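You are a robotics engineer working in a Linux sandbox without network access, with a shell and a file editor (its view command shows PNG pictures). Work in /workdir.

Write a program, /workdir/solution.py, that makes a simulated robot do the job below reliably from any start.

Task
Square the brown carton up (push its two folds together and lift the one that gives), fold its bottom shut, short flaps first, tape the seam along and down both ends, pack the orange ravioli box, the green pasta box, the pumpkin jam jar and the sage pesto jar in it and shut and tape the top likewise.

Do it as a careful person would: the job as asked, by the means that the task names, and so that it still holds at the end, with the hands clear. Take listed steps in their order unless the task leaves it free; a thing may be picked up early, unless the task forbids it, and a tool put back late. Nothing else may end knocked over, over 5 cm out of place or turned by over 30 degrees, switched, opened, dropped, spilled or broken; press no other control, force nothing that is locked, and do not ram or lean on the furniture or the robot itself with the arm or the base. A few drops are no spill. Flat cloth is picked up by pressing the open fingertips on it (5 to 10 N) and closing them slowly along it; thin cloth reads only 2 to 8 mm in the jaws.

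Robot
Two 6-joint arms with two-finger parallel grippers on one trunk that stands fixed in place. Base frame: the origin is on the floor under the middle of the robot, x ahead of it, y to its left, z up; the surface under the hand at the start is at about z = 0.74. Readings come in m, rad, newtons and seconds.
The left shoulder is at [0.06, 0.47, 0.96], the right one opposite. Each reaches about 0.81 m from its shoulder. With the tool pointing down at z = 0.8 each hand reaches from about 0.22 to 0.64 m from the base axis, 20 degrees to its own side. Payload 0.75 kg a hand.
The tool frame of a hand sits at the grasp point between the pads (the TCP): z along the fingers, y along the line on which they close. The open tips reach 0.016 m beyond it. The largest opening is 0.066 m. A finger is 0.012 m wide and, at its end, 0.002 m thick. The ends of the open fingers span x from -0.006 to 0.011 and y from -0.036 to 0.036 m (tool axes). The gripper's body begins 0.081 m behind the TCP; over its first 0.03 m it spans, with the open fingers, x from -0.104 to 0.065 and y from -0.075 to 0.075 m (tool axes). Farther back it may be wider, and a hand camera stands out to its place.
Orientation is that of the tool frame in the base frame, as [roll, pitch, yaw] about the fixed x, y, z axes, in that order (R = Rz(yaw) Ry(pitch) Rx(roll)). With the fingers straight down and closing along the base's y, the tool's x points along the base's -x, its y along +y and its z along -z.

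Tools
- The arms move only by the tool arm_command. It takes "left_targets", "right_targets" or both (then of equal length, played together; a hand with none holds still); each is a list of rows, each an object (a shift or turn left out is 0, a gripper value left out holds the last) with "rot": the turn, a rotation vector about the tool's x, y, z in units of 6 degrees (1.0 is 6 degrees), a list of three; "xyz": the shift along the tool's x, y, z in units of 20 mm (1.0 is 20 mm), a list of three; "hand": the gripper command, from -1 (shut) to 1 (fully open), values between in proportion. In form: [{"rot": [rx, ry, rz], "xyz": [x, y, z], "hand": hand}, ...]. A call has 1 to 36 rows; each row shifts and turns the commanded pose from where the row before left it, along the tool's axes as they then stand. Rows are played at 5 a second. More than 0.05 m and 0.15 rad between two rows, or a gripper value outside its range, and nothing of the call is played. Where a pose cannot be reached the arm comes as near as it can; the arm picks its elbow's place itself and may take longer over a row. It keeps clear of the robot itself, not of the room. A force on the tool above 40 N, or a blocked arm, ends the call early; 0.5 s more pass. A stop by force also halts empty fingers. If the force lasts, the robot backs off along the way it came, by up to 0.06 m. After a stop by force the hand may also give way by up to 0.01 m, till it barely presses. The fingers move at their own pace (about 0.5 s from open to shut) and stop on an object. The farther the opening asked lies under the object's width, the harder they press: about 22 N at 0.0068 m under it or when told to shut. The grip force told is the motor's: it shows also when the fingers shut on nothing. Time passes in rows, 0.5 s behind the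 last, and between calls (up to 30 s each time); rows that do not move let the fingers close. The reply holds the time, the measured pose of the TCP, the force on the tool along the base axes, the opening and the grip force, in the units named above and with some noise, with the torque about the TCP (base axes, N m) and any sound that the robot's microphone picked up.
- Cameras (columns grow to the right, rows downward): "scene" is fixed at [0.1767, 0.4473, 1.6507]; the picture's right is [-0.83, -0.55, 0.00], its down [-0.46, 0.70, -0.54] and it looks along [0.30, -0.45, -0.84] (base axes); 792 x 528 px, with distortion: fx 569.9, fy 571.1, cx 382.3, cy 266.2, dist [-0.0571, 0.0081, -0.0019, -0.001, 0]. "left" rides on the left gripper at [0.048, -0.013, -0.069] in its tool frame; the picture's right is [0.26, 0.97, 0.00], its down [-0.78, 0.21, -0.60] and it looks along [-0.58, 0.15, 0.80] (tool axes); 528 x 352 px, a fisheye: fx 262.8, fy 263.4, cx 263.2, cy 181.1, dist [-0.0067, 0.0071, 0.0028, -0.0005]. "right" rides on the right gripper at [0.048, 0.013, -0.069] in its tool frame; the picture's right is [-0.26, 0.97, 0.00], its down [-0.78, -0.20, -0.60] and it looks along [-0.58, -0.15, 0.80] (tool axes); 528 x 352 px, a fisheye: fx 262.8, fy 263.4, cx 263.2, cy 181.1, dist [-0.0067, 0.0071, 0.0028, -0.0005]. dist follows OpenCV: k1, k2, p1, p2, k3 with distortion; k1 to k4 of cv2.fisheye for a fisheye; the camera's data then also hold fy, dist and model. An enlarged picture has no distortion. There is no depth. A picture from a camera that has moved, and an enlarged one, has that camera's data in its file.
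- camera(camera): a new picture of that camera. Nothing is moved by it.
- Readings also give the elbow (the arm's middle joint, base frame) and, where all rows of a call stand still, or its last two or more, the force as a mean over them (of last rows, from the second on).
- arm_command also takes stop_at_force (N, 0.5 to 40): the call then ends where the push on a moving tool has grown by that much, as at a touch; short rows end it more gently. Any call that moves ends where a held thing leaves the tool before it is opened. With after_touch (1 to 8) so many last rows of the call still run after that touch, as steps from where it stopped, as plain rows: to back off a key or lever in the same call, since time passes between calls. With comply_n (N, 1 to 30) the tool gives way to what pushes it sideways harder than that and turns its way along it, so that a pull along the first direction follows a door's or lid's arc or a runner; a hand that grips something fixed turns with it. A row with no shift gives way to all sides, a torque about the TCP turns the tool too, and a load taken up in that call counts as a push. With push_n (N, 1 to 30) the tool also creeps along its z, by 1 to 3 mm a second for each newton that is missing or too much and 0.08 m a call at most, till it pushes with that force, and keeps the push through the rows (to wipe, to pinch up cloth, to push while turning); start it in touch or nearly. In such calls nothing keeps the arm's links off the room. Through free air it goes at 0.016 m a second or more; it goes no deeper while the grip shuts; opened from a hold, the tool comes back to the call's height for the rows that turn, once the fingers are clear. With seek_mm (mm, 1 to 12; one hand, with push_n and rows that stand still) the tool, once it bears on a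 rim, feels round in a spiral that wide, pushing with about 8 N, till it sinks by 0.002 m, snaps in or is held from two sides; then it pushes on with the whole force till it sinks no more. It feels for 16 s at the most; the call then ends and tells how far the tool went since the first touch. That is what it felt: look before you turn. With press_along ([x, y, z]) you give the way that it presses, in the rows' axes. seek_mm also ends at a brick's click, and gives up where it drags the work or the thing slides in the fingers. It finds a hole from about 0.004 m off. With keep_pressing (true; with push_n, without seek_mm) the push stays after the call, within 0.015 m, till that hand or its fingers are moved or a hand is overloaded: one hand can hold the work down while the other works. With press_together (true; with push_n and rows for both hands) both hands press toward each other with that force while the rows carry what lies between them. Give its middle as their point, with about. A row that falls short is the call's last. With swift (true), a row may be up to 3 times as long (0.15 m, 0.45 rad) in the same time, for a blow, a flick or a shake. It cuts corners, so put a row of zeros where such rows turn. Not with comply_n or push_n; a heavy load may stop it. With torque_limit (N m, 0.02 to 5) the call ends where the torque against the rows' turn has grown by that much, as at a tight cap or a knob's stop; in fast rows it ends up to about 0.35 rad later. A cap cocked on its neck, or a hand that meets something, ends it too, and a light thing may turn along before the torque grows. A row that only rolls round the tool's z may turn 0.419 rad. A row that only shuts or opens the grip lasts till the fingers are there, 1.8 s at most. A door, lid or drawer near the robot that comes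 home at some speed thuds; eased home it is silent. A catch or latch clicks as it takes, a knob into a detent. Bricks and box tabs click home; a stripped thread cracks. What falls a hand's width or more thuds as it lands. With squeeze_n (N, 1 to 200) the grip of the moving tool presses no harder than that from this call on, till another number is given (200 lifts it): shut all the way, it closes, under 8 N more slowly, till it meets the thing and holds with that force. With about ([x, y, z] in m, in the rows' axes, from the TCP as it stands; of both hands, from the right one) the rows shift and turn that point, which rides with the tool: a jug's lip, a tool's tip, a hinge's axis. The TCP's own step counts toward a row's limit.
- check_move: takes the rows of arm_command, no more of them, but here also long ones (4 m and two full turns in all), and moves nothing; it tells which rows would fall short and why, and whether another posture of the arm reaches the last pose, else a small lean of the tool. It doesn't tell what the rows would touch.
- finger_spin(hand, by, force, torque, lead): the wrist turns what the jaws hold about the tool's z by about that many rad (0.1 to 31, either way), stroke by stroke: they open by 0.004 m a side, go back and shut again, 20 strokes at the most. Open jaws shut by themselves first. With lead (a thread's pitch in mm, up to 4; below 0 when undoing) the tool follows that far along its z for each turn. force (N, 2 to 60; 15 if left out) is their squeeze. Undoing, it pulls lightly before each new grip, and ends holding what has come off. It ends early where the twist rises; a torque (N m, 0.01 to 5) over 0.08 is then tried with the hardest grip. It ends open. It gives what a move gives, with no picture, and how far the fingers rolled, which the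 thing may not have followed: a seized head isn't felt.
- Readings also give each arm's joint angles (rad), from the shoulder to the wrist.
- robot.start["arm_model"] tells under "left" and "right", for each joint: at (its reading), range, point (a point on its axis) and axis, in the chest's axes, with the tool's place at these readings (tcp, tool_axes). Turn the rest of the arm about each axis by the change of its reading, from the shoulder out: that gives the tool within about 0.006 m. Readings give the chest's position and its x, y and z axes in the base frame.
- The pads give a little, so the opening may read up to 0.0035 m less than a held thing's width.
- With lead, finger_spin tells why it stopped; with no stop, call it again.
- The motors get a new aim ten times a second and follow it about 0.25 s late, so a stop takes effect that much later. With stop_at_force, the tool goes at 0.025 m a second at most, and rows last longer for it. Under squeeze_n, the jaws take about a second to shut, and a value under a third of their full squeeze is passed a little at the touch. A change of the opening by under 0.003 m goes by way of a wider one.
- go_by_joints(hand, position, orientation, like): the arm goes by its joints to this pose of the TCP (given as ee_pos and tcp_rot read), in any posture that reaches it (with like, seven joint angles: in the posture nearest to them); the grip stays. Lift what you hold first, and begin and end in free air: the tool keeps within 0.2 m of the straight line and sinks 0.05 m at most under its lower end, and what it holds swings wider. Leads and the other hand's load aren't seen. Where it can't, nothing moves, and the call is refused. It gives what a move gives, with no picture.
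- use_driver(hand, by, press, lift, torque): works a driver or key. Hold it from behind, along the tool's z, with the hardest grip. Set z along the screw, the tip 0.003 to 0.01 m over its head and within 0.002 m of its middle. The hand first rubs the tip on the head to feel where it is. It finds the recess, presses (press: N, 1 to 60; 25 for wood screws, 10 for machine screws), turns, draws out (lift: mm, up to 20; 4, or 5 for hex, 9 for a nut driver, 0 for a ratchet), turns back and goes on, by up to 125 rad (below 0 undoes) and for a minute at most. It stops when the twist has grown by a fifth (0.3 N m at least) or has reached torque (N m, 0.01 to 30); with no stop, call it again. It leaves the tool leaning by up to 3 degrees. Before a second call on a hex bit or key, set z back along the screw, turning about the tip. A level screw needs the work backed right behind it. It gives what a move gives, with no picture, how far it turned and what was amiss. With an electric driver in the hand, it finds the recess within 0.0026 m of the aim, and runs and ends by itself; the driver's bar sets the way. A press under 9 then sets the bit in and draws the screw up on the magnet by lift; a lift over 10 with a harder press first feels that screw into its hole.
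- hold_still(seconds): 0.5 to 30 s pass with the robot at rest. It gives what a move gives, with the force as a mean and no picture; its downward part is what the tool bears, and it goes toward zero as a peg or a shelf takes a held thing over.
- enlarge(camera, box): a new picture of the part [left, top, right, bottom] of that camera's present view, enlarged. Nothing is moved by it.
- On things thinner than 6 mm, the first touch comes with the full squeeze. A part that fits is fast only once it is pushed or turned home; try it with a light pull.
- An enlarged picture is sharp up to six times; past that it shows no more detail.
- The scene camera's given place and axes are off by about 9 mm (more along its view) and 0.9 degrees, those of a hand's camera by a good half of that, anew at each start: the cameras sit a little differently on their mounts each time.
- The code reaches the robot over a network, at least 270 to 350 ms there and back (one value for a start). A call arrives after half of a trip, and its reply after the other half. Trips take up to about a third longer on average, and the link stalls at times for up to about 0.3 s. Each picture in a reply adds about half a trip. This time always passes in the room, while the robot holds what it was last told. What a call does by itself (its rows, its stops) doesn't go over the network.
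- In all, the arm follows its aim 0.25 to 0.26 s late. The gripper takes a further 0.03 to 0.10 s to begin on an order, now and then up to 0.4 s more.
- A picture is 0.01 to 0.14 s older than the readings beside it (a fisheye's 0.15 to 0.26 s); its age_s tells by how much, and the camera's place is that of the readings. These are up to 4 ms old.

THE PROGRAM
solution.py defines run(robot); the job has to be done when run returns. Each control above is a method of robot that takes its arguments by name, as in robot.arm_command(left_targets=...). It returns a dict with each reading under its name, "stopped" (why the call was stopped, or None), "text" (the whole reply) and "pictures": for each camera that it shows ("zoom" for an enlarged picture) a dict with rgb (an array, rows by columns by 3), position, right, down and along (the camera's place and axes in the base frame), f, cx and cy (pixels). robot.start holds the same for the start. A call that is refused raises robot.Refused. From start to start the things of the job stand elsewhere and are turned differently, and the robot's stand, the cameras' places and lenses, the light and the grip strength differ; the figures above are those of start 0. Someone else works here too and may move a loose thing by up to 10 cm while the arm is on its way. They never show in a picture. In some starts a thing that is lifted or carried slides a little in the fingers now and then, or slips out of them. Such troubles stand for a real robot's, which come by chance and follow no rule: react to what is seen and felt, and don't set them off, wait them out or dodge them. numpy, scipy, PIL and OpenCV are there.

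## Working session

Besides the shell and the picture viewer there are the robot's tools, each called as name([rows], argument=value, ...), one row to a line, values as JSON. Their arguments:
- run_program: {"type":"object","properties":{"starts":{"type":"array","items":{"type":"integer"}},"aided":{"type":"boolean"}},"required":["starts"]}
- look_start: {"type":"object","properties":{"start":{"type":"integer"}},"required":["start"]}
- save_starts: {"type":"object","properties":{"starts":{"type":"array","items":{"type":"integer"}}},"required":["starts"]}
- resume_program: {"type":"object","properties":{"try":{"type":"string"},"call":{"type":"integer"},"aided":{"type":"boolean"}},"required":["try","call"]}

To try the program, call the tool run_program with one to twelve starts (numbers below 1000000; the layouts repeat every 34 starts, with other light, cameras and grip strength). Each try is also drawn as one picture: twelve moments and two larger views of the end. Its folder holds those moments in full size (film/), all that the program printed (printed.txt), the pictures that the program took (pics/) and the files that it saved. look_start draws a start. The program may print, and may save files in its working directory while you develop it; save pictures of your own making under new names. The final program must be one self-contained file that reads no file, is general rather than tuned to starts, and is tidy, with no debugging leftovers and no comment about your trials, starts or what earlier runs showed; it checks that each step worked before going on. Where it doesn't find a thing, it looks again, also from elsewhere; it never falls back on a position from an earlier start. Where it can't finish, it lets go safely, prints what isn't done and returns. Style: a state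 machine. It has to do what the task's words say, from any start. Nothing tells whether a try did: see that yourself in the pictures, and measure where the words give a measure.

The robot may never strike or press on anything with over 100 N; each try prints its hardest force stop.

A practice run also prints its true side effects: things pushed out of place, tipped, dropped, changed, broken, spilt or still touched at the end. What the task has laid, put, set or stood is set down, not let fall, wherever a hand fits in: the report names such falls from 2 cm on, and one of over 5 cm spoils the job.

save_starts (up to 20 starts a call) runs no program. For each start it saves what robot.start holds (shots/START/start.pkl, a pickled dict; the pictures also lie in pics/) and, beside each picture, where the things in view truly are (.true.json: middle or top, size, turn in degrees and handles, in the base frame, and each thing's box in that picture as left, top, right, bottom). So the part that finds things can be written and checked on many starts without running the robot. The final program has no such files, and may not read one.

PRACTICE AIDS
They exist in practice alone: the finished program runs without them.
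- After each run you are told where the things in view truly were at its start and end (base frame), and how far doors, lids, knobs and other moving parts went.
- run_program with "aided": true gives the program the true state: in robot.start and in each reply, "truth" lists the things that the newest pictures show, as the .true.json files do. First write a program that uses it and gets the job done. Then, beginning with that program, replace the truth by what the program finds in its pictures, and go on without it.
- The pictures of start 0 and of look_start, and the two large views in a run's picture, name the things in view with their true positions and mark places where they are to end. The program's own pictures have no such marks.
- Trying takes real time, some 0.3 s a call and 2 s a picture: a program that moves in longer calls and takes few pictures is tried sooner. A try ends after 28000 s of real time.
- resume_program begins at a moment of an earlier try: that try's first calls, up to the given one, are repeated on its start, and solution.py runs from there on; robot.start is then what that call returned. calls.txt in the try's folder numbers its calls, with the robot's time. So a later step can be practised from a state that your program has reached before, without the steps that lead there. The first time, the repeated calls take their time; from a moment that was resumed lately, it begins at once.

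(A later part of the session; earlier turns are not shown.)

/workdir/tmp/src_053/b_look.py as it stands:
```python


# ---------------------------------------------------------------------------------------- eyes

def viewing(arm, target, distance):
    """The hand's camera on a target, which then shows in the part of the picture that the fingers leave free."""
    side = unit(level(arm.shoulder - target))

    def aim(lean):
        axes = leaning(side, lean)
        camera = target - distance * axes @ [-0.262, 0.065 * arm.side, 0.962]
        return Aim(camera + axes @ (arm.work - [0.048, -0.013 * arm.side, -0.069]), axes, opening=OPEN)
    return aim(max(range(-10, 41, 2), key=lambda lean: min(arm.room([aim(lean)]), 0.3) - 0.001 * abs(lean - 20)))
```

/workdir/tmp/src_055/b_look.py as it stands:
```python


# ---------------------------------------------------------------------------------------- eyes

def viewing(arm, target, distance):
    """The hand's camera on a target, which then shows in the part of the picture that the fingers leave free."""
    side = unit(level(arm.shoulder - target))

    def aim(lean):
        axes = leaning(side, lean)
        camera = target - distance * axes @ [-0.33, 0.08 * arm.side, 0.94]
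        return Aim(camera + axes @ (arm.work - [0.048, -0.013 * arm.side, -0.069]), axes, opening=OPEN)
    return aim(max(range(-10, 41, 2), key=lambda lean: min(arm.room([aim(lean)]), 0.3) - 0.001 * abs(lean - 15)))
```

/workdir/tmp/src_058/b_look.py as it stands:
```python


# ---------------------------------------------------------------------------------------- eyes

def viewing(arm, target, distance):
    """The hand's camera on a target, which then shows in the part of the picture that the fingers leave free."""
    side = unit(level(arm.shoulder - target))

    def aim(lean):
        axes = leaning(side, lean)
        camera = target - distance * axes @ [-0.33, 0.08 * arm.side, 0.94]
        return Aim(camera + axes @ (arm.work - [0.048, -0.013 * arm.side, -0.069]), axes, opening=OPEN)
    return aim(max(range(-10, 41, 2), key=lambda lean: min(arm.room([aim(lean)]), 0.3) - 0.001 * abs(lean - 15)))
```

```bash
cd /workdir && cat src/b_eyes.py && cat mk && cat dev/aid.py
```

```text
# ---------------------------------------------------------------------------------------- eyes

CLEAR = 1.03                                # fingertips this high pass over everything on the table
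CAMERA_DOUBT = np.array([0.04, 0.028, 0.042, 0.004, 0.004, 0.004])    # of a camera's turn and shift, in the tool's axes
POSTURE_DOUBT = np.array([0.006, 0.006, 0.006, 0.0015, 0.0015, 0.002])  # what of these changes from look to look
TAPE_WAY = [-HALF - 0.032, -HALF - 0.014, *np.linspace(-0.1, 0.1, 11), HALF + 0.014, HALF + 0.032]   # where tape is looked for
ELSEWHERE = [NONE, 0.02 * X, 0.1 * Y, -0.1 * Y, 0.1 * X, -0.06 * X]     # where to look for a thing, from where it is expected


def lens(arm):
    """The place of a hand's camera, in the tool's axes."""
    return np.array([0.048, -0.013 * arm.side, -0.069])


def viewing(arm, target, distance, side=None):
    """The hand's camera on a target, which then shows in the part of the picture that the fingers leave free."""
    side = unit(level(arm.shoulder - target)) if side is None else side

    def aim(lean):
        axes = leaning(side, lean)
        camera = target - distance * axes @ [-0.33, 0.08 * arm.side, 0.94]
        return Aim(camera + axes @ (arm.work - lens(arm)), axes, opening=OPEN)
    return aim(max(range(-10, 41, 2), key=lambda lean: min(arm.room([aim(lean)]), 0.3) - 0.001 * abs(lean - 15)))


def over(layer, threshold, width=0.05):
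    """1 where a layer is well over a threshold, -1 where it is well under it."""
    return np.clip((layer - threshold) / width, -1, 1)


def solved(misses, first):
    """The values, near the first ones, at which some misses in pixels vanish."""
    return least_squares(lambda values: np.append(misses(values), values - first), first, x_scale=0.01).x


class View:
    """A hand camera's picture. The camera's pose is read from the motors; its error is a turn and a shift."""

    def __init__(self, arm, picture, mount=NONE):
        self.arm = arm
        self.focal, self.centre = np.array([picture["f"], picture["fy"]]), np.array([picture["cx"], picture["cy"]])
        self.bending = [*picture["dist"][::-1], 1]
        self.position = picture["position"] + arm.axes @ mount
        self.axes = np.column_stack([picture[name] for name in ("right", "down", "along")])
        self.error = np.zeros(6)
        logs = np.log(cv2.GaussianBlur(picture["rgb"].astype(np.float32), (0, 0), 0.9) + 6)
        self.light = logs.mean(axis=2)
        self.warm, self.green = logs[..., 0] - logs[..., 2], logs[..., 1] - (logs[..., 0] + logs[..., 2]) / 2
        dark = (self.light < np.percentile(self.light, 85) - 0.75) & (self.warm < 0.4) & (self.green < 0.12)
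        self.clear = cv2.dilate(cv2.erode(dark.astype(np.uint8), np.ones((5, 5))), np.ones((11, 11))) == 0
        self.clear &= ~self.cover(finger_shape(arm.opening).placed(arm.axes, arm.tcp), margin=4)
        slopes = sum((cv2.Sobel(layer, -1, 1, 0) + 1j * cv2.Sobel(layer, -1, 0, 1)) ** 2 / 64
                     for layer in (self.light, 1.5 * self.warm, 2 * self.green))
        self.slopes = slopes / (np.abs(slopes) + 0.03 ** 2)     # the edges' direction, doubled, as complex numbers

    def without(self, shapes, margin):
        """The pixels in which neither the robot nor one of some shapes shows."""
        return self.clear & ~np.any([self.cover(shape, margin=margin) for shape in shapes], axis=0)

    def focus(self, name, table, others):
        """Get ready to look for a thing, but not where other shapes are."""
        self.free = self.without(others, 2)
        self.edges, self.tint = self.free * self.slopes, self.free * self.colour(name, table)

    def project(self, points, change=0.0):
        error = self.error + change
        local = (points - self.position - error[3:]) @ (rotation(error[:3]) @ self.axes)
        radius = norm(local[..., :2]) + 1e-9
        angle = np.arctan2(radius, local[..., 2])
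        return self.centre + self.focal * local[..., :2] * (angle * np.polyval(self.bending, angle ** 2) / radius)[..., None]

    @staticmethod
    def sample(layer, pixels):
        x, y = np.moveaxis(np.rint(pixels).astype(int), -1, 0)
        inside = (x >= 0) & (x < layer.shape[1]) & (y >= 0) & (y < layer.shape[0])
        return layer[y * inside, x * inside] * inside

    def cover(self, shape, shrink=1, margin=0):
        """The pixels that a shape covers."""
        mask = np.zeros(np.array(self.light.shape) // shrink, np.uint8)
        for rim in self.project(points_on(sides(shape.faces), np.arange(4) / 4)).reshape(-1, 16, 2):
            cv2.fillPoly(mask, [np.rint(((rim + 0.5) / shrink - 0.5) * 8).astype(np.int32)], 1, shift=3)
        return cv2.dilate(mask, np.ones((2 * margin + 1,) * 2)) > 0

    def trace(self, shape):
        """Which points on a shape's lines are in sight; their pixels, their normals and the length each stands for."""
        points, faces, camera = points_on(shape.lines), shape.faces, self.position + self.error[3:]
        spans = faces[:, [1, 3]] - faces[:, :1]
        frames = np.linalg.inv(np.concatenate([spans, np.cross(spans[:, :1], spans[:, 1:])], axis=1))
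        eye, rays = (camera - faces[:, :1]) @ frames, (points - camera) @ frames
        share = -eye[..., 2] / (rays[..., 2] + 1e-12)
        across = np.maximum(*[np.abs(eye[..., k] + share * rays[..., k] - 0.5) for k in (0, 1)])
        seen = ~((share > 0) & (share < 0.996) & (across < 0.52)).any(axis=0)
        pixels = self.project(points[seen])
        steps = (self.project(points_on(shape.lines, STATIONS + 0.1 / len(STATIONS))[seen]) - pixels) * 10
        lengths = norm(steps) + 1e-9
        spots, along = pixels @ [1, 1j], steps @ [1, 1j] / lengths
        apart, crossing = (spots[:, None] - spots) * along.conj(), (along[:, None] * along.conj()).imag
        doubles = (np.abs(apart.imag) < 2.5) & (np.abs(apart.real) <= lengths / 2) & (np.abs(crossing) < 0.3)
        return seen, pixels, steps[:, ::-1] * [1, -1] / lengths[:, None], lengths / doubles.sum(axis=1)

    def anchor(self, shape):
        """What tells, for a shape that has moved, where the middle of the part is that now shows."""
        seen, pixels, _, lengths = self.trace(shape)
        weights = np.full(len(seen), 1e-6)
        weights[seen] += lengths * self.sample(self.free, pixels)
        return lambda moved: weights @ points_on(moved.lines) / weights.sum()

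    def profile(self, pixels, normals, offsets):
        """How well the picture's edges lie across the normals at offsets from the pixels, from -1 to 1."""
        found = self.sample(self.edges, pixels[:, None] + offsets[:, None] * normals[:, None])
        return (found * (normals @ [1, -1j])[:, None] ** 2).real

    def support(self, shape):
        """The length of a shape's lines that lies on edges, and the length that is free to be seen."""
        _, pixels, normals, lengths = self.trace(shape)
        return lengths @ self.profile(pixels, normals, np.arange(-1, 2)).max(axis=1), lengths @ self.sample(self.free, pixels)

    def coarse(self, reach):
        """Edges and tint at a third of the size, with a margin."""
        layers = cv2.GaussianBlur(np.dstack([self.edges.real, self.edges.imag, 0.4 * self.tint]).astype(np.float32), (0, 0), 2)
        small = cv2.resize(layers, np.array(self.tint.shape[::-1]) // 3, interpolation=cv2.INTER_AREA)
        return np.pad(small, ((reach, reach), (reach, reach), (0, 0)))

    def best_shift(self, shape, layers, reach):
        """How well a shape fits at best when it is shifted in the picture, and that shift."""
        _, pixels, normals, lengths = self.trace(shape)
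        cover = self.cover(shape, 3)
        marks = np.zeros(cover.shape, complex)
        x, y = np.rint((pixels + 0.5) / 3 - 0.5).astype(int).T
        inside = (x >= 0) & (x < cover.shape[1]) & (y >= 0) & (y < cover.shape[0])
        np.add.at(marks, (y[inside], x[inside]), (lengths * (normals @ [1, 1j]) ** 2)[inside])
        left, top, width, height = cv2.boundingRect(cover.astype(np.uint8))
        if not width:
            return 0.0, np.zeros(2)
        pattern = np.dstack([marks.real, marks.imag, cover])[top:top + height, left:left + width].astype(np.float32)
        window = layers[top:top + height + 2 * reach, left:left + width + 2 * reach]
        _, best, _, where = cv2.minMaxLoc(cv2.matchTemplate(window, pattern, cv2.TM_CCORR))
        return best, 3.0 * (np.array(where) - reach)

    def table_warmth(self, *shapes):
        """The colour of the table around some shapes."""
        grid = self.project(np.array([[x, y, TABLE] for x in np.arange(0.3, 0.66, 0.01) for y in np.arange(-0.6, 0.3, 0.01)]))
        bare = self.without(shapes, 7) & (self.warm > 0.2) & (self.warm < 0.8)
        return np.median(self.sample(self.warm + 0.1 * self.light, grid)[self.sample(bare, grid)])

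    def colour(self, name, table):
        """1 where the picture has the colour of a thing, -1 where it has not, 0 where that cannot be told."""
        warm, green, more = self.warm, self.green, self.warm + 0.1 * self.light - table
        if name == "carton":
            return over(more, 0.055, 0.04) * (more < 0.75)
        if name == "board":
            cold = -warm - 0.2 * self.light
            return np.where((more > 0.5) | (green > 0.18), 0.5, over(cold, np.percentile(cold[self.clear], 98) - 0.09))
        if name == "gun":
            return over(-green, 0.1)
        if name == "tape":
            return over(more, 0.45, 0.15)
        if "orange" in name:
            return np.minimum(over(more, 0.35, 0.1), over(green, 0.05))
        if "green" in name:
            return over(green - 0.25 * warm, 0.12)
        return np.maximum(over(green, 0.15), over(more, 0.35, 0.1)) * (self.light < np.log(225))

    def finger_shift(self, light):
        """How far the camera sits from its given place on the hand, as told by where the open fingers are dark."""
        arm = self.arm
        tips = arm.tcp + np.array([[0.0055, side * 0.0335, 0.016] for side in (1, -1)]) @ arm.axes.T
        roots = tips + np.array([[0.012, side * 0.008, -0.03] for side in (1, -1)]) @ arm.axes.T
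        dark, found = np.argwhere(light < np.percentile(light, 85) - 0.9)[:, ::-1], []
        for tip, root in zip(self.project(tips), self.project(roots)):
            near = np.vstack([dark[norm(dark - tip) < 45], root])
            found.append(near[np.argsort(near @ (tip - root))[-4:]].mean(axis=0))
        return solved(lambda shift: self.project(tips, np.append(NONE, arm.axes @ shift)) - found, NONE)


class Sight:
    """Views taken together, with the errors that their cameras are expected to have, and the covariance of those."""

    def __init__(self, views, errors, doubt):
        self.views, self.expected, self.doubt = views, errors, doubt
        self.errors = errors

    @property
    def errors(self):
        return np.ravel([view.error for view in self.views])

    @errors.setter
    def errors(self, errors):
        for view, error in zip(self.views, np.reshape(errors, (-1, 6))):
            view.error = error

    def search(self, shape, options, reach):
        """The best of some values for shape(values), with the first two changed so that it falls on its image."""
        self.errors = self.expected
        layers = [view.coarse(reach) for view in self.views]
        fits = [[view.best_shift(option, coarse, reach) for view, coarse in zip(self.views, layers)] for option in map(shape, options)]
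        values, fit = max(zip(options, fits), key=lambda pair: sum(score for score, _ in pair[1]))
        anchors = [view.anchor(shape(values)) for view in self.views]
        pixels = [view.project(anchor(shape(values))) + shift for view, anchor, (_, shift) in zip(self.views, anchors, fit)]

        def misses(two):
            moved = shape([*two, *values[2:]])
            return [view.project(anchor(moved)) - pixel for view, anchor, pixel in zip(self.views, anchors, pixels)]
        values = np.array([*solved(misses, values[:2]), *values[2:]])
        for view, anchor, pixel in zip(self.views, anchors, pixels):
            point = anchor(shape(values))
            view.error = view.error + np.append(solved(lambda spin: view.project(point, np.append(spin, NONE)) - pixel, NONE), NONE)
        return values

    def align(self, shape, guess, spread, blurs):
        """Draw the lines of shape(values), and the cameras with them, onto the edges in the pictures."""
        values, count = np.array(guess, float), len(guess)
        prior = block_diag(np.diag(1 / np.square(spread)), np.linalg.inv(self.doubt))
        for blur in blurs:
            now = shape(values)
            points = points_on(now.lines)
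            moved = np.array([points_on(shape(values + step).lines) for step in np.diag(spread) * 1e-3])
            normal, pull = prior.copy(), prior @ np.concatenate([guess - values, self.expected - self.errors])
            for k, view in enumerate(self.views):
                seen, pixels, normals, lengths = view.trace(now)
                offsets = np.arange(-2.5, 2.51, 0.25) * blur
                votes = np.maximum(view.profile(pixels, normals, offsets), 0) ** 3 * np.exp(-0.5 * (offsets / blur) ** 2)
                total = votes.sum(axis=1) + 1e-9
                miss, weight = 1.4 * votes @ offsets / total, total / (total + 1) * lengths / (30 * blur)
                slopes = np.zeros((len(prior), len(pixels), 2))
                slopes[:count] = (view.project(moved[:, seen]) - pixels) / (1e-3 * np.array(spread))[:, None, None]
                slopes[count + 6 * k:][:6] = [(view.project(points[seen], step) - pixels) / 1e-5 for step in 1e-5 * np.eye(6)]
                slopes = (slopes * normals).sum(axis=-1)
                normal += slopes * weight @ slopes.T
                pull += slopes * weight @ miss
            step = np.linalg.solve(normal, pull)
            values, self.errors = values + step[:count], self.errors + step[count:]
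        self.left_doubt = np.linalg.inv(normal)[count:, count:]
        return values

    def merit(self, shape):
        """How well a shape's lines and its cover agree with the pictures."""
        return sum(np.dot(view.support(shape), [1, -0.65]) + 0.03 * np.maximum(view.tint[view.cover(shape)], -0.25).sum()
                   for view in self.views)

    def shows(self, shape):
        """Whether enough of a shape's lines lie on edges, and enough of its cover has its colour, in every view."""
        for view in self.views:
            found, length = view.support(shape)
            tint = view.tint[view.cover(shape) & view.free]
            if length < 50 or found < 0.45 * length or tint.sum() < mix(0.3, -0.35, ramp(found / length, 0.5, 0.68)) * tint.size:
                return False
        return True

    def locate(self, shape, guess, yaws, reach):
        """The x, y and yaw of a rigid shape, tried at yaws from a guess and within a reach in the pictures; or None."""
        values = self.search(shape, [np.add(guess, [0, 0, yaw]) for yaw in yaws], reach)
< truncated lines 256-348 >
...aim = found
        raise Trouble(f"the {what} is not to be seen")

    def carton(self, guesses, arms=None, turns=20):
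        """The carton, which is expected to be like one of some guesses, and about where the first one is."""
        def locate(sight, aim):
            for view in sight.views:
                self.tables[view.arm.name] = view.table_warmth(*[carton_solid(guess.at(aim)) for guess in guesses])
            return self.tinted(sight, "carton").locate_carton([guess.at(aim) for guess in guesses], range(-turns, turns + 1, 10))
        pose = (TABLE, 0.52) if guesses[0].corner < 40 else (guesses[0].stance + 0.02, 0.42)
        box = self.find("carton", arms or self.rig.arms, guesses[0], *pose, locate)
        self.learn(self.last)
        return box

    def bare(self, box):
        """Where no tape shows on its way up one end wall, along the seam and down the other, from the middle on."""
        def warmth(view, way, across):
            ways = np.array([way - 0.004, way, way + 0.004])
            spots = [seen.point(side * u, np.clip(s, -HALF, HALF), HEIGHT / 2 + CARD - max(0, abs(s) - HALF))
                     for side in (1, -1) for u in across for s in ways]
            return np.median(view.sample(view.warm, view.project(np.array(spots))))
        rig = self.rig
        rig.rise(CLEAR)
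        rig.enter([viewing(arm, box.point(0, 0.06 * arm.side, HEIGHT / 2), 0.37, arm.side * Y) for arm in rig.arms])
        sight = self.sight(rig.arms)
        seen = self.rigid(sight, "carton", stiff_carton_shape(box), box, [0], 15) or box
        self.dbg = [warmth(sight.views[int(way < 0)], way, (0.009, 0.013, 0.017)) - warmth(sight.views[int(way < 0)], way, (0.036, 0.045, 0.054)) for way in [-HALF-0.05,*TAPE_WAY,HALF+0.05]]
        return [way for way in TAPE_WAY for view in [sight.views[int(way < 0)]]
                if warmth(view, way, (0.009, 0.013, 0.017)) - warmth(view, way, (0.036, 0.045, 0.054)) < 0.18]

    def rigid(self, sight, name, shape, guess, yaws, reach, *others):
        """A rigid thing that is known by its colour, or None."""
        values = self.tinted(sight, name, *others).locate(shape, guess.values[:3], yaws, reach)
        return None if values is None else guess.at(Place([*values[:2], 0], values[2]))

    def board(self, names):
        """The board, and the goods on it: two boxes, then two jars, of which the second is the greener one."""
        def locate(sight, aim):
            board, view = self.rigid(sight, "board", BOARD_SHAPE, aim, range(-90, 90, 10), 35), sight.views[0]
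            goods.clear()
            for name in names if board else ():
                good = self.good_in(sight, Good(name, board.middle, 0).standing(board), 90, map(good_solid, goods))
                if good is None:
                    return None
                goods.append(good)
            if board and np.less(*[(view.green - 0.25 * view.warm)[view.cover(good_solid(jar))].mean() for jar in goods[:1:-1]]):
                goods[2:] = goods[2].at(goods[3]), goods[3].at(goods[2])
            return board
        goods = []
        board = self.find("board with its goods", [self.rig.left], Place([0.44, 0.2, TABLE], 0), TABLE, 0.48, locate)
        return board, {good.name: good for good in goods}

    def gun_in(self, sight, guess, turns):
        return self.rigid(sight, "gun", GUN_SHAPE, Place(at_height(guess.middle, GUN_MIDDLE), guess.yaw),
                          range(-turns, turns + 1, 10), 40)

    def gun(self, guess, turns):
        return self.find("tape gun", [self.rig.right], guess, GUN_MIDDLE, 0.4, lambda sight, aim: self.gun_in(sight, aim, turns))

    def good_in(self, sight, guess, turns, others):
        shape = good_shape(guess, sight.views[0].position)
        return self.rigid(sight, guess.name, shape, guess, [0] if guess.round else range(-turns, turns + 1, 10), 45, *others)

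    def good(self, arm, guesses, others):
        """A good that is like one of some guesses, wherever the shapes of other things are not."""
        def locate(sight, aim):
            fits = []
            for guess in guesses:
                good = self.good_in(sight, guess.at(aim), 90, others)
                if good:
                    fits.append((sight.merit(good_solid(good)), good))
            return max(fits, key=lambda fit: fit[0])[1] if fits else None
        return self.find(guesses[0].name, [arm], guesses[0], guesses[0].middle[2], 0.42, locate)

    def roller(self, box):
        """Where the left hand's camera sees the tape gun's roller, but for its place along the seam; or None."""
        right, sight = self.rig.right, self.sight([self.rig.left], 2)
        seen = self.rigid(sight, "carton", stiff_carton_shape(box), box, [0], 12)
        if seen is None:
            return None
        sight = Sight(sight.views, sight.errors, 1e-10 * np.eye(6))
        across, along, up = box.local(right.point)
        axes = right.axes @ HELD_GUN
        tape = tape_shape((sight.views[0].position - right.point) @ axes)
        values = self.tinted(sight, "tape").locate(
            lambda values: tape.placed(turn(box.v, values[2]) @ axes, seen.point(values[0], along, values[1])), [across, up, 0], [-8, 0, 8], 15)
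        return None if values is None else box.point(values[0], along, values[1] + 0.007)
#!/usr/bin/env python3
# mk [-r RUN STATE[:k]] [-s STOP] [-j JUMP] [-w watch,states] [-t] extra files...
import sys,glob,pickle,py_compile,os,base64
os.chdir('/workdir'); a=sys.argv[1:]; head=''; eyes='src/b_eyes.py'
while a and a[0].startswith('-'):
    o=a.pop(0)
    if o=='-r':
        run=sorted(glob.glob(f'runs/{a.pop(0)}*'))[-1]; name,_,k=a.pop(0).partition(':')
        n,st,m=[s for s in pickle.load(open(run+'/log.pkl','rb'))['snap'] if s[1]==name][int(k or 0)]
        head+=f'RESUME={base64.b64encode(m)!r}\n'; print('resume',run,'call',n); open('tmp/resume','w').write(f'{run} {n}')
    if o=='-s': head+=f'STOP={a.pop(0)!r}\n'
    if o=='-j': head+=f'JUMP={a.pop(0)!r}\n'
    if o=='-w': head+=f'WATCH={a.pop(0).split(",")!r}\n'
    if o=='-t': eyes='dev/truth_eyes.py'
open('solution.py','w').write(''.join(open(f).read() for f in['src/a_base.py','src/b_look.py',eyes,'src/c_moves.py','src/d_job.py','dev/aid.py']+a)+head)
py_compile.compile('solution.py',doraise=True)


# ---- development only
import pickle, base64, traceback, time
np.set_printoptions(precision=3, suppress=True, linewidth=200)
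import builtins
def print(*a):
    with open('out.txt','a') as f: builtins.print(*a,file=f)
SHOWGOODS=[0]; LOG=[]; SNAP=[]; TRUTH={}; SEEN={}; COUNT=[0]; LASTPIC=[0]; LOOKS=[]
def mm(p): return (np.array(p)*1000).round().astype(int)
def pack(o):
    if isinstance(o,Arm): return {'__arm':o.name}
    if isinstance(o,(Place,Aim)): return {'__c':type(o).__name__,**{k:pack(v) for k,v in vars(o).items()}}
    if isinstance(o,Counter): return o
    if isinstance(o,dict): return {k:pack(v) for k,v in o.items()}
    if isinstance(o,(list,tuple)): return type(o)(pack(v) for v in o)
    return o
def unpack(o,job=None):
    if isinstance(o,Counter): return o
    if isinstance(o,dict) and '__arm' in o: return getattr(job,o['__arm'])
    if isinstance(o,dict) and '__c' in o:
        x=object.__new__(globals()[o['__c']]); vars(x).update({k:unpack(v,job) for k,v in o.items() if k!='__c'}); return x
    if isinstance(o,dict): return {k:unpack(v,job) for k,v in o.items()}
    if isinstance(o,(list,tuple)): return type(o)(unpack(v,job) for v in o)
    return o
def own(o): return pack({k:v for k,v in vars(o).items() if not isinstance(v,(Rig,Arm,Eyes,Sight)) and k not in('robot','dbg','last')})
def memory(job):
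    return pickle.dumps({'job':own(job),'eyes':own(job.eyes),'left':own(job.left),'right':own(job.right),'n':COUNT[0],'seen':SEEN})
_call=Rig.call
def call(self,control,**k):
    r=_call(self,control,**k); COUNT[0]+=1
    if 'truth' in r and r.get('pictures'):
        if LASTPIC[0]!=COUNT[0]-1: TRUTH.clear()
        LASTPIC[0]=COUNT[0]; TRUTH.update({t['name']:t for t in r['truth']}); SEEN.update(TRUTH)
    LOG.append((COUNT[0],control,{a:b for a,b in k.items() if not a.endswith('targets')},{a:b for a,b in r.items() if a!='pictures'},{a.name:(a.aim.point,a.point,a.sag) for a in self.arms}))
    odd=[l[:140] for l in r['text'].split('\n') if l and not l.startswith(('left_','right_','chest','clock','stopped: None','stopped: no','stops so far','pic','left joints','right joints'))]
    if control in('arm_command','go_by_joints') and (odd or r['stopped']): print('  !',COUNT[0],[o for o in odd if not o.startswith('stopped')],(r['stopped'] or '')[:90])
    if 'clock' in r: self.clock=r['clock']
    return r
Rig.call=call
def corner():
    for T in(TRUTH,SEEN):
        for k in('left','right'):
            if f'brown carton {k} wall' in T: return T[f'brown carton {k} wall']['now']
    return 85
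def true_box():
    T=TRUTH; g=lambda k:T.get('brown carton'+k); W=[np.array(g(k)['centre']) if g(k) else None for k in('',' back wall',' left wall',' right wall')]
    if all(w is None for w in W): return None
    if g('') and g('')['tilt']<30 or g('') and g('')['tilt']>150: v=turn(Z,g('')['yaw'])@-X
    elif W[2] is not None and W[3] is not None: v=unit(level(W[2]-W[3]))
    elif g(''): v=turn(Z,g('')['yaw'])@-X
    else:
        k=[k for k in(' back wall',' left wall',' right wall') if g(k)][0]; v=unit(level(np.array(g(k)['centre'])-g(k)['pivot'])+1e-9)
        if k!=' back wall': v=np.cross(Z,v)
    if v@[-0.4,0.9,0]<0: v=-v
    if W[2] is not None and W[3] is not None: c=(W[2]+W[3])/2
    elif W[0] is not None and W[1] is not None: c=(W[0]+W[1])/2
    elif W[0] is not None and g('')['tilt']<10:
        a=corner(); c=W[0]-v*0.075*cos(a)+Z*(0.075*sin(a)+0.0018)
    elif W[1] is not None and corner()<10: c=W[1]+v*0.075-Z*0.005
    elif W[2] is not None and corner()<10: c=W[2]-v*0.11-Z*0.002
    else: return None
    return Place(c,heading(v)-90)
def status():
    if not TRUTH: return ''
    s=''.join(f" {''.join(w[0] for w in n.split()[2:])}={x['now']:.0f}" for n,x in sorted(TRUTH.items()) if 'now' in x and (abs(x['now'])>1.5) and not ('bottom' in n and abs(x['now']-90)<1.5 or 'wall' in n and abs(x['now']-89.5)<1) and 'back wall' not in n and 'right wall' not in n)
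    b=true_box()
    if b: s+=''.join(f" {n[:2]}{mm(b.local(x['centre']))}t{x.get('tilt',0):.0f}" for n,x in TRUTH.items() if n in BERTHS and SHOWGOODS[0] and norm(b.local(x['centre'])[:2])<0.13)
    k=TRUTH.get('brown carton',{})
    return s+(f" | {mm(b.middle)} {b.yaw:.0f}" if b else ' | ?')+f" t{k.get('tilt')}"
def note(self,tag,*v):
    SHOWGOODS[0]=tag=='out'; watched=self.state in globals().get('WATCH',()) and AIDED[0]
    if watched: self.rig.call('camera',camera='scene')
    print(f"[{COUNT[0]}] {tag}",*[mm(x) if np.abs(x).max()<2 else np.round(x) for x in v],*([] if not watched else [gunline(self),status().split('|')[1]] if gunline(self) else [status()]),'e',*[mm(a.point-a.aim.point) for a in self.rig.arms])
def gunline(self):
    if np.allclose(self.right.work,TIP) or 'red tape gun' not in TRUTH: return ''
    h=true_hold(self.right); b=true_box() or self.box; r=self.right.tcp+self.right.axes@h.roller
    g=TRUTH['red tape gun']; d=unit(np.array(g['centre'])-g['handles'][0]); rake=np.degrees(np.arctan2(-d@b.v,-d[2]))-10.6
    return f"roller {mm(b.local(r)-Z*0.054)} rake {rake:.0f} tw {wrap(heading(d)-heading(-b.v)):.0f},{g['tilt']} slip {mm(h.roller-self.right.work)} F{np.round(self.right.force@b.axes).astype(int)}"
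class Hold:
    def __init__(s,axes,roller): s.axes,s.roller=axes,np.array(roller)
def true_hold(arm):
    g=TRUTH['red tape gun']; p,R=arm.tcp,arm.axes; c=R.T@(np.array(g['centre'])-p); hd=R.T@(np.array(g['handles'][0])-p); d=unit(c-hd)
    G=turn(Z,180)@rotation(Y*np.arctan2(d[2],d[0]))@np.diag([-1.,1,-1]); G=G@rotation(Z*(np.arcsin(d@G[:,1])-np.arctan2(0.0167,0.0893)))
    return Hold(G,(c+hd)/2+G@(GUN_ROLLER-[-0.0446,-0.0083,0]))
Job.note=note; AIDED=[False]
def spy(cls,name,show):
    f=getattr(cls,name)
    def g(self,*a,**k):
        if cls is Eyes: LOOKS.append((COUNT[0],name,pack([x for x in a if not isinstance(x,(Sight,map)) and not (isinstance(x,list) and x and isinstance(x[0],Shape))]),own(self)))
        r=f(self,*a,**k)
        try: print(f'   [{COUNT[0]}]',name,*show(self,r,*a))
        except Exception as e: print('   spy',name,repr(e))
        return r
    setattr(cls,name,g)
def off(r,name,period=360):
    if r is None: return ['NONE']
    t=TRUTH.get(name)
    return [mm(r.middle[:2]),round(r.yaw)]+(['err',mm(r.middle-t['centre']),round(wrap(r.yaw-t['yaw'],period)),f"t{t.get('tilt')}"] if t else [])
def show_carton(self,c,guesses,*a):
    b=true_box(); s=['LOU'[[LYING,ON_FLAPS,UPRIGHT].index(c.stance)]+'T'*c.taped,mm(c.middle[:2]),round(c.yaw),round(c.corner),c.flaps.round().astype(int)]
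    if b:
        f=c.flaps.copy()
        for n,x in TRUTH.items():
            if 'flap' in n and c.stance!=LYING and x['pivot'][2]>c.stance:
                l=c.local(np.array(x['pivot'])); f[(0 if l[0]<0 else 1) if 'front' in n or 'back' in n else (2 if l[1]>0 else 3)]=x['now']
        s+=['err',mm((c.middle-b.middle)@c.axes),round(c.yaw-b.yaw),round(c.corner-corner()),(c.flaps-f).round().astype(int)]
    return s
def show_roller(self,r,box):
    if r is None: return ['NONE']
    a=self.rig.right; s=[mm(box.local(r)-Z*0.054)]
    if 'red tape gun' in TRUTH: s+=['err',mm(box.local(r)-(true_box() or box).local(a.tcp+a.axes@true_hold(a).roller))]
    return s
spy(Eyes,'carton',show_carton); spy(Eyes,'roller',show_roller)
spy(Eyes,'gun_in',lambda s,r,*a:off(r,'red tape gun'))
spy(Eyes,'good_in',lambda s,r,sight,g,*a:[g.name.split()[0],sight.views[0].arm.name[0],'side'*g.tipped]+off(r,g.name,180))
spy(Eyes,'board',lambda s,r,*a:off(r[0],'gift board',180)+[x for n,g in r[1].items() for x in [n[:2]]+off(g,n,180)[2:4]])
spy(Eyes,'bare',lambda s,r,*a:[mm(r),(np.array(s.dbg)*100).round().astype(int)])
def run(robot):
    job=Job(robot); AIDED[0]='truth' in robot.start; SEEN.update({t['name']:t for t in robot.start.get('truth',[])}); job.rig.clock=robot.start['clock']
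    if 'RESUME' in globals():
        m=pickle.loads(base64.b64decode(RESUME)); COUNT[0]=m['n']; SEEN.update(m['seen'])
        for k,o in(('job',job),('eyes',job.eyes),('left',job.left),('right',job.right)): vars(o).update(unpack(m[k],job))
    if 'JUMP' in globals(): job.state=JUMP
    t0=time.time()
    try:
        while job.state and not (job.state==globals().get('STOP') and SNAP):
            SNAP.append((COUNT[0],job.state,memory(job))); was=job.state; job.step(); SHOWGOODS[0]=0
            print(f'== {was} > {job.state} [{COUNT[0]}] {job.rig.clock:.0f}s {time.time()-t0:.0f}r')
            if time.time()-t0>globals().get('REAL',3000) : print('TIMEOUT'); break
        SNAP.append((COUNT[0],job.state,memory(job)))
    except Exception: print('CRASH',traceback.format_exc())
    finally: pickle.dump({'log':LOG,'snap':SNAP,'looks':LOOKS},open('log.pkl','wb'))
```

```bash
cd /workdir && cat src/b_look.py && cat o && cat dev/log.py dev/pics.py dev/ed.py && ls && ls runs 2>/dev/null | tail -30
```

```text
# -------------------------------------------------------------------------------------- shapes

STATIONS = (np.arange(10) + 0.5) / 10       # where a line is sampled
GUN_ROLLER, GUN_ROLL = np.array([0.1415, -0.0505, 0]), np.array([0.036, 0.009, 0])      # in the gun's axes
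GUN_MIDDLE = TABLE + 0.029                  # height of the lying gun's axes
ROLLER, ROLL, TAPE = 0.012, 0.054, 0.048    # the radii of these two, and the tape's width


class Shape:
    """Four-cornered faces, which hide what is behind them, and the lines along which edges show."""

    def __init__(self, faces, lines=None):
        self.faces = np.array(faces, float)
        self.lines = sides(self.faces) if lines is None else np.array(lines, float)

    def __add__(self, other):
        return Shape(np.vstack([self.faces, other.faces]), np.vstack([self.lines, other.lines]))

    def placed(self, axes, origin):
        return Shape(self.faces @ axes.T + origin, self.lines @ axes.T + origin)


def sides(polygons):
    return np.stack([polygons, np.roll(polygons, -1, axis=1)], axis=2).reshape(-1, 2, 3)


def points_on(lines, stations=STATIONS):
    return mix(lines[:, :1], lines[:, 1:], stations[:, None]).reshape(-1, 3)


def face(middle, one, other):
    return [middle - one - other, middle + one - other, middle + one + other, middle - one + other]


def block(middle, size):
    x, y, z = np.diag(size) / 2
    return Shape([face(middle + out, one, other) for out, one, other in ((z, x, y), (x, y, z), (-x, y, z), (y, x, z), (-y, x, z))])


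def drum(middle, radius, height, eye=None):
    """An upright cylinder. Its lines are its upper rim or, for an eye, all of its outline."""
    spokes = np.array([[cos(angle), sin(angle), 0] for angle in range(0, 360, 20)]) * radius
    rise, faces = Z * height / 2, []
    for spoke, after in zip(spokes, np.roll(spokes, -1, axis=0)):
        faces.append(face(middle + (spoke + after) / 2, (after - spoke) / 2, rise))
    faces += [face(middle + rise, (spoke + after) / 2, (after - spoke) / 2) for spoke, after in zip(spokes[:9], spokes[1:])]
    lines = sides(np.array([middle + rise + spokes] + [middle - rise + spokes] * (eye is not None)))
    if eye is not None:
        grazing = np.degrees(np.arccos(radius / norm(level(eye - middle))))
        feet = [middle + turn(Z, angle) @ unit(level(eye - middle)) * radius for angle in (grazing, -grazing)]
        lines = np.vstack([lines, [[foot - rise, foot + rise] for foot in feet]])
    return Shape(faces, lines)


def on_table(shape):
    """A rigid shape as a function of its x, y and yaw."""
    return lambda values: shape.placed(turn(Z, values[2]), [*values[:2], TABLE])


def good_shape(good, eye=None):
    if good.round:
        return lambda values: drum(at_height(values, good.middle[2]), good.size[0] / 2, good.size[2], eye)
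    return on_table(block(Z * (good.middle[2] - TABLE), good.size))


def good_solid(good):
    return good_shape(good)(good.values)


def carton_shape(stance):
    """The carton's walls and flaps as a function of its x, y, yaw, corner and four flap angles."""
    def shape(values):
        x, y, yaw, corner, *flaps = values
        across, along, faces = np.array([sin(corner), -cos(corner), 0]) * WIDTH / 2, Y * LENGTH / 2, []
        for middle, half, angle, lower in zip((-across, across, along, -along), (along, along, across, across), flaps,
                                              (0, 0, CARD, CARD)):
            inward = unit(np.array([half[1], -half[0], 0]) * (half[0] * middle[1] - half[1] * middle[0]))
            middle, rise = middle - inward * CARD / 2, Z * (HEIGHT / 2 - lower)
            faces.append(face(middle, half + 0.0012 * unit(half), rise))
            for end, bent in ((1, angle), (-1, 90 * (stance == UPRIGHT))):
                flap = (FLAP + 0.001) / 2 * (end * Z * cos(bent) + inward * sin(bent))
                faces.append(face(middle + end * rise + flap, half - 0.0023 * unit(half), flap))
        if stance == LYING:
            return Shape(faces).placed(turn(Z, yaw) @ turn(Y, -90), [x, y, TABLE + CARD + WIDTH / 2 * sin(corner)])
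        return Shape(faces).placed(turn(Z, yaw), [x, y, stance])
    return shape


def carton_solid(box):
    return carton_shape(box.stance)(box.values)


def stiff_carton_shape(box):
    """A carton as a function of its x, y and yaw alone."""
    return lambda values: carton_shape(box.stance)([*values, *box.values[3:]])


def finger_shape(opening):
    """The fingers, in the tool's axes."""
    faces = []
    for side in (1, -1):
        end, root = (np.array([[0.002 + x * half, side * (opening / 2 + y), z] for x, y in ((1, 0), (1, thick), (-1, thick), (-1, 0))])
                     for half, thick, z in ((0.005, 0.003, 0.016), (0.027, 0.032, -0.064)))
        faces += [[end[k], end[k - 1], root[k - 1], root[k]] for k in range(4)]
    return Shape(faces)


def tape_shape(eye):
    """The tape on the gun, from its roll to its roller, about the roller in the gun's axes."""
    roll, way = GUN_ROLL - GUN_ROLLER, unit(GUN_ROLLER - GUN_ROLL)
    out = turn(Z, np.degrees(np.arccos((ROLL - ROLLER) / norm(roll)))) @ way
    first, last = roll + ROLL * out, ROLLER * out
    web = Shape([face((first + last) / 2, (last - first) / 2, Z * TAPE / 2)])
    return drum(NONE, ROLLER, TAPE, eye) + drum(roll, ROLL, TAPE, eye) + Shape(web.faces, web.lines[::2])


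BOARD_SHAPE = on_table(Shape([face(BOARD * Z, 0.1 * X, 0.15 * Y)]))
GUN_SHAPE = on_table(block(np.array([-0.089, -0.0167, 0.029]), [0.128, 0.02, 0.04]) + drum(GUN_ROLL + 0.052 * Z, 0.038, 0.002))
#!/bin/bash
# o RUN [from-pattern] [lines] [width]
for d in runs/$1*; do echo "--- $d"; tr -s ' ' < $d/out.txt | sed 's/\[ /[/g; s/\. / /g; s/\.\]/]/g; s/ e \[.*//; s/the force on the tool passed its limit at//; s/(the readings.*//; s/stopped in //' | awk -v p="${2:-.}" '$0~p{f=1} f' | grep -v "survey done\|draw_near done\|goal .0 0 0\|^ ! [0-9]* ..heard: rip.. $" | cut -c1-${4:-130} | head -${3:-30}; done
# log.py RUNDIR from to : calls with tips, forces, stretch
import sys,glob,pickle,numpy as np
from scipy.spatial.transform import Rotation as R
run=sorted(glob.glob(f'/workdir/runs/{sys.argv[1]}*'))[-1]; a,b=map(int,sys.argv[2:4]); hs=sys.argv[4:] or ['left','right']
for n,c,k,r,A in pickle.load(open(run+'/log.pkl','rb'))['log']:
    if a<=n<=b and c not in('camera','enlarge'):
        s=f'{n}'
        for h in hs:
            p=np.array(r[h+'_ee_pos']); M=R.from_euler('xyz',r[h+'_tcp_rot']).as_matrix(); w=p-0.1997*M[:,2]-[0.06,0.47 if h=='left' else -0.47,0.96]
            s+=f" | {(A[h][1]*1000).round().astype(int)} e{((A[h][1]-A[h][0])*1000).round().astype(int)} F{np.round(r[h+'_force']).astype(int)} s{np.linalg.norm(w)*1000:.0f}"
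        print(' '.join(s.split()),(r['stopped'] or '')[:70])
# pics.py RUN cols width crop(l,t,r,b or -) calls... : pictures of those calls -> tmp/a.png
import sys,glob,pickle
from PIL import Image,ImageDraw
run=sorted(glob.glob(f'/workdir/runs/{sys.argv[1]}*'))[-1]; cols=int(sys.argv[2]); w=int(sys.argv[3]); crop=None if sys.argv[4]=='-' else tuple(map(int,sys.argv[4].split(',')))
calls=[e[0] for e in pickle.load(open(run+'/log.pkl','rb'))['log'] if e[1] in('camera','enlarge')]
fs=sorted(f for f in glob.glob(run+'/pics/*.png') if not f.split('/')[-1].startswith('000')); M=dict(zip(calls[::-1],fs[::-1]))
ims=[]
for a in sys.argv[5:]:
    for n in ([k for k in calls if int(a.split("-")[0])<=k<=int(a.split("-")[1])] if "-" in a else [min(calls,key=lambda k:abs(k-int(a)))]):
        im=Image.open(M[n]).convert('RGB')
        if crop and 'scene' in M[n]: im=im.crop(crop)
        im=im.resize((w,int(w*im.height/im.width)),Image.LANCZOS); ImageDraw.Draw(im).text((2,2),str(n),fill=(0,255,0),font_size=16); ims.append(im)
h=max(i.height for i in ims); W=Image.new('RGB',(cols*w,h*((len(ims)+cols-1)//cols)))
for j,im in enumerate(ims): W.paste(im,((j%cols)*w,(j//cols)*h))
W.save('/workdir/tmp/a.png')
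def sub(f,a,b,n=1):
    s=open(f).read(); assert s.count(a)>=1,(f,a); open(f,'w').write(s.replace(a,b,n))
def between(f,a,b,new):
    s=open(f).read(); i=s.index(a); j=s.index(b,i) if b else len(s); open(f,'w').write(s[:i]+new+s[j:])
A,B,C,D='src/a_base.py','src/b_eyes.py','src/c_moves.py','src/d_job.py'
__pycache__
dev
mk
o
pics
runs
shots
solution.py
src
src_0614
start0
tmp
058_start5
058_start9
059_start0
059_start1
059_start14
059_start23
059_start27
059_start3
059_start5
059_start9
060_start0
060_start1
060_start14
060_start23
060_start27
060_start3
060_start5
060_start9
061_start38
061_start40
061_start41
061_start42
061_start44
061_start46
061_start47
061_start49
061_start50
061_start51
061_start52
061_start53
```

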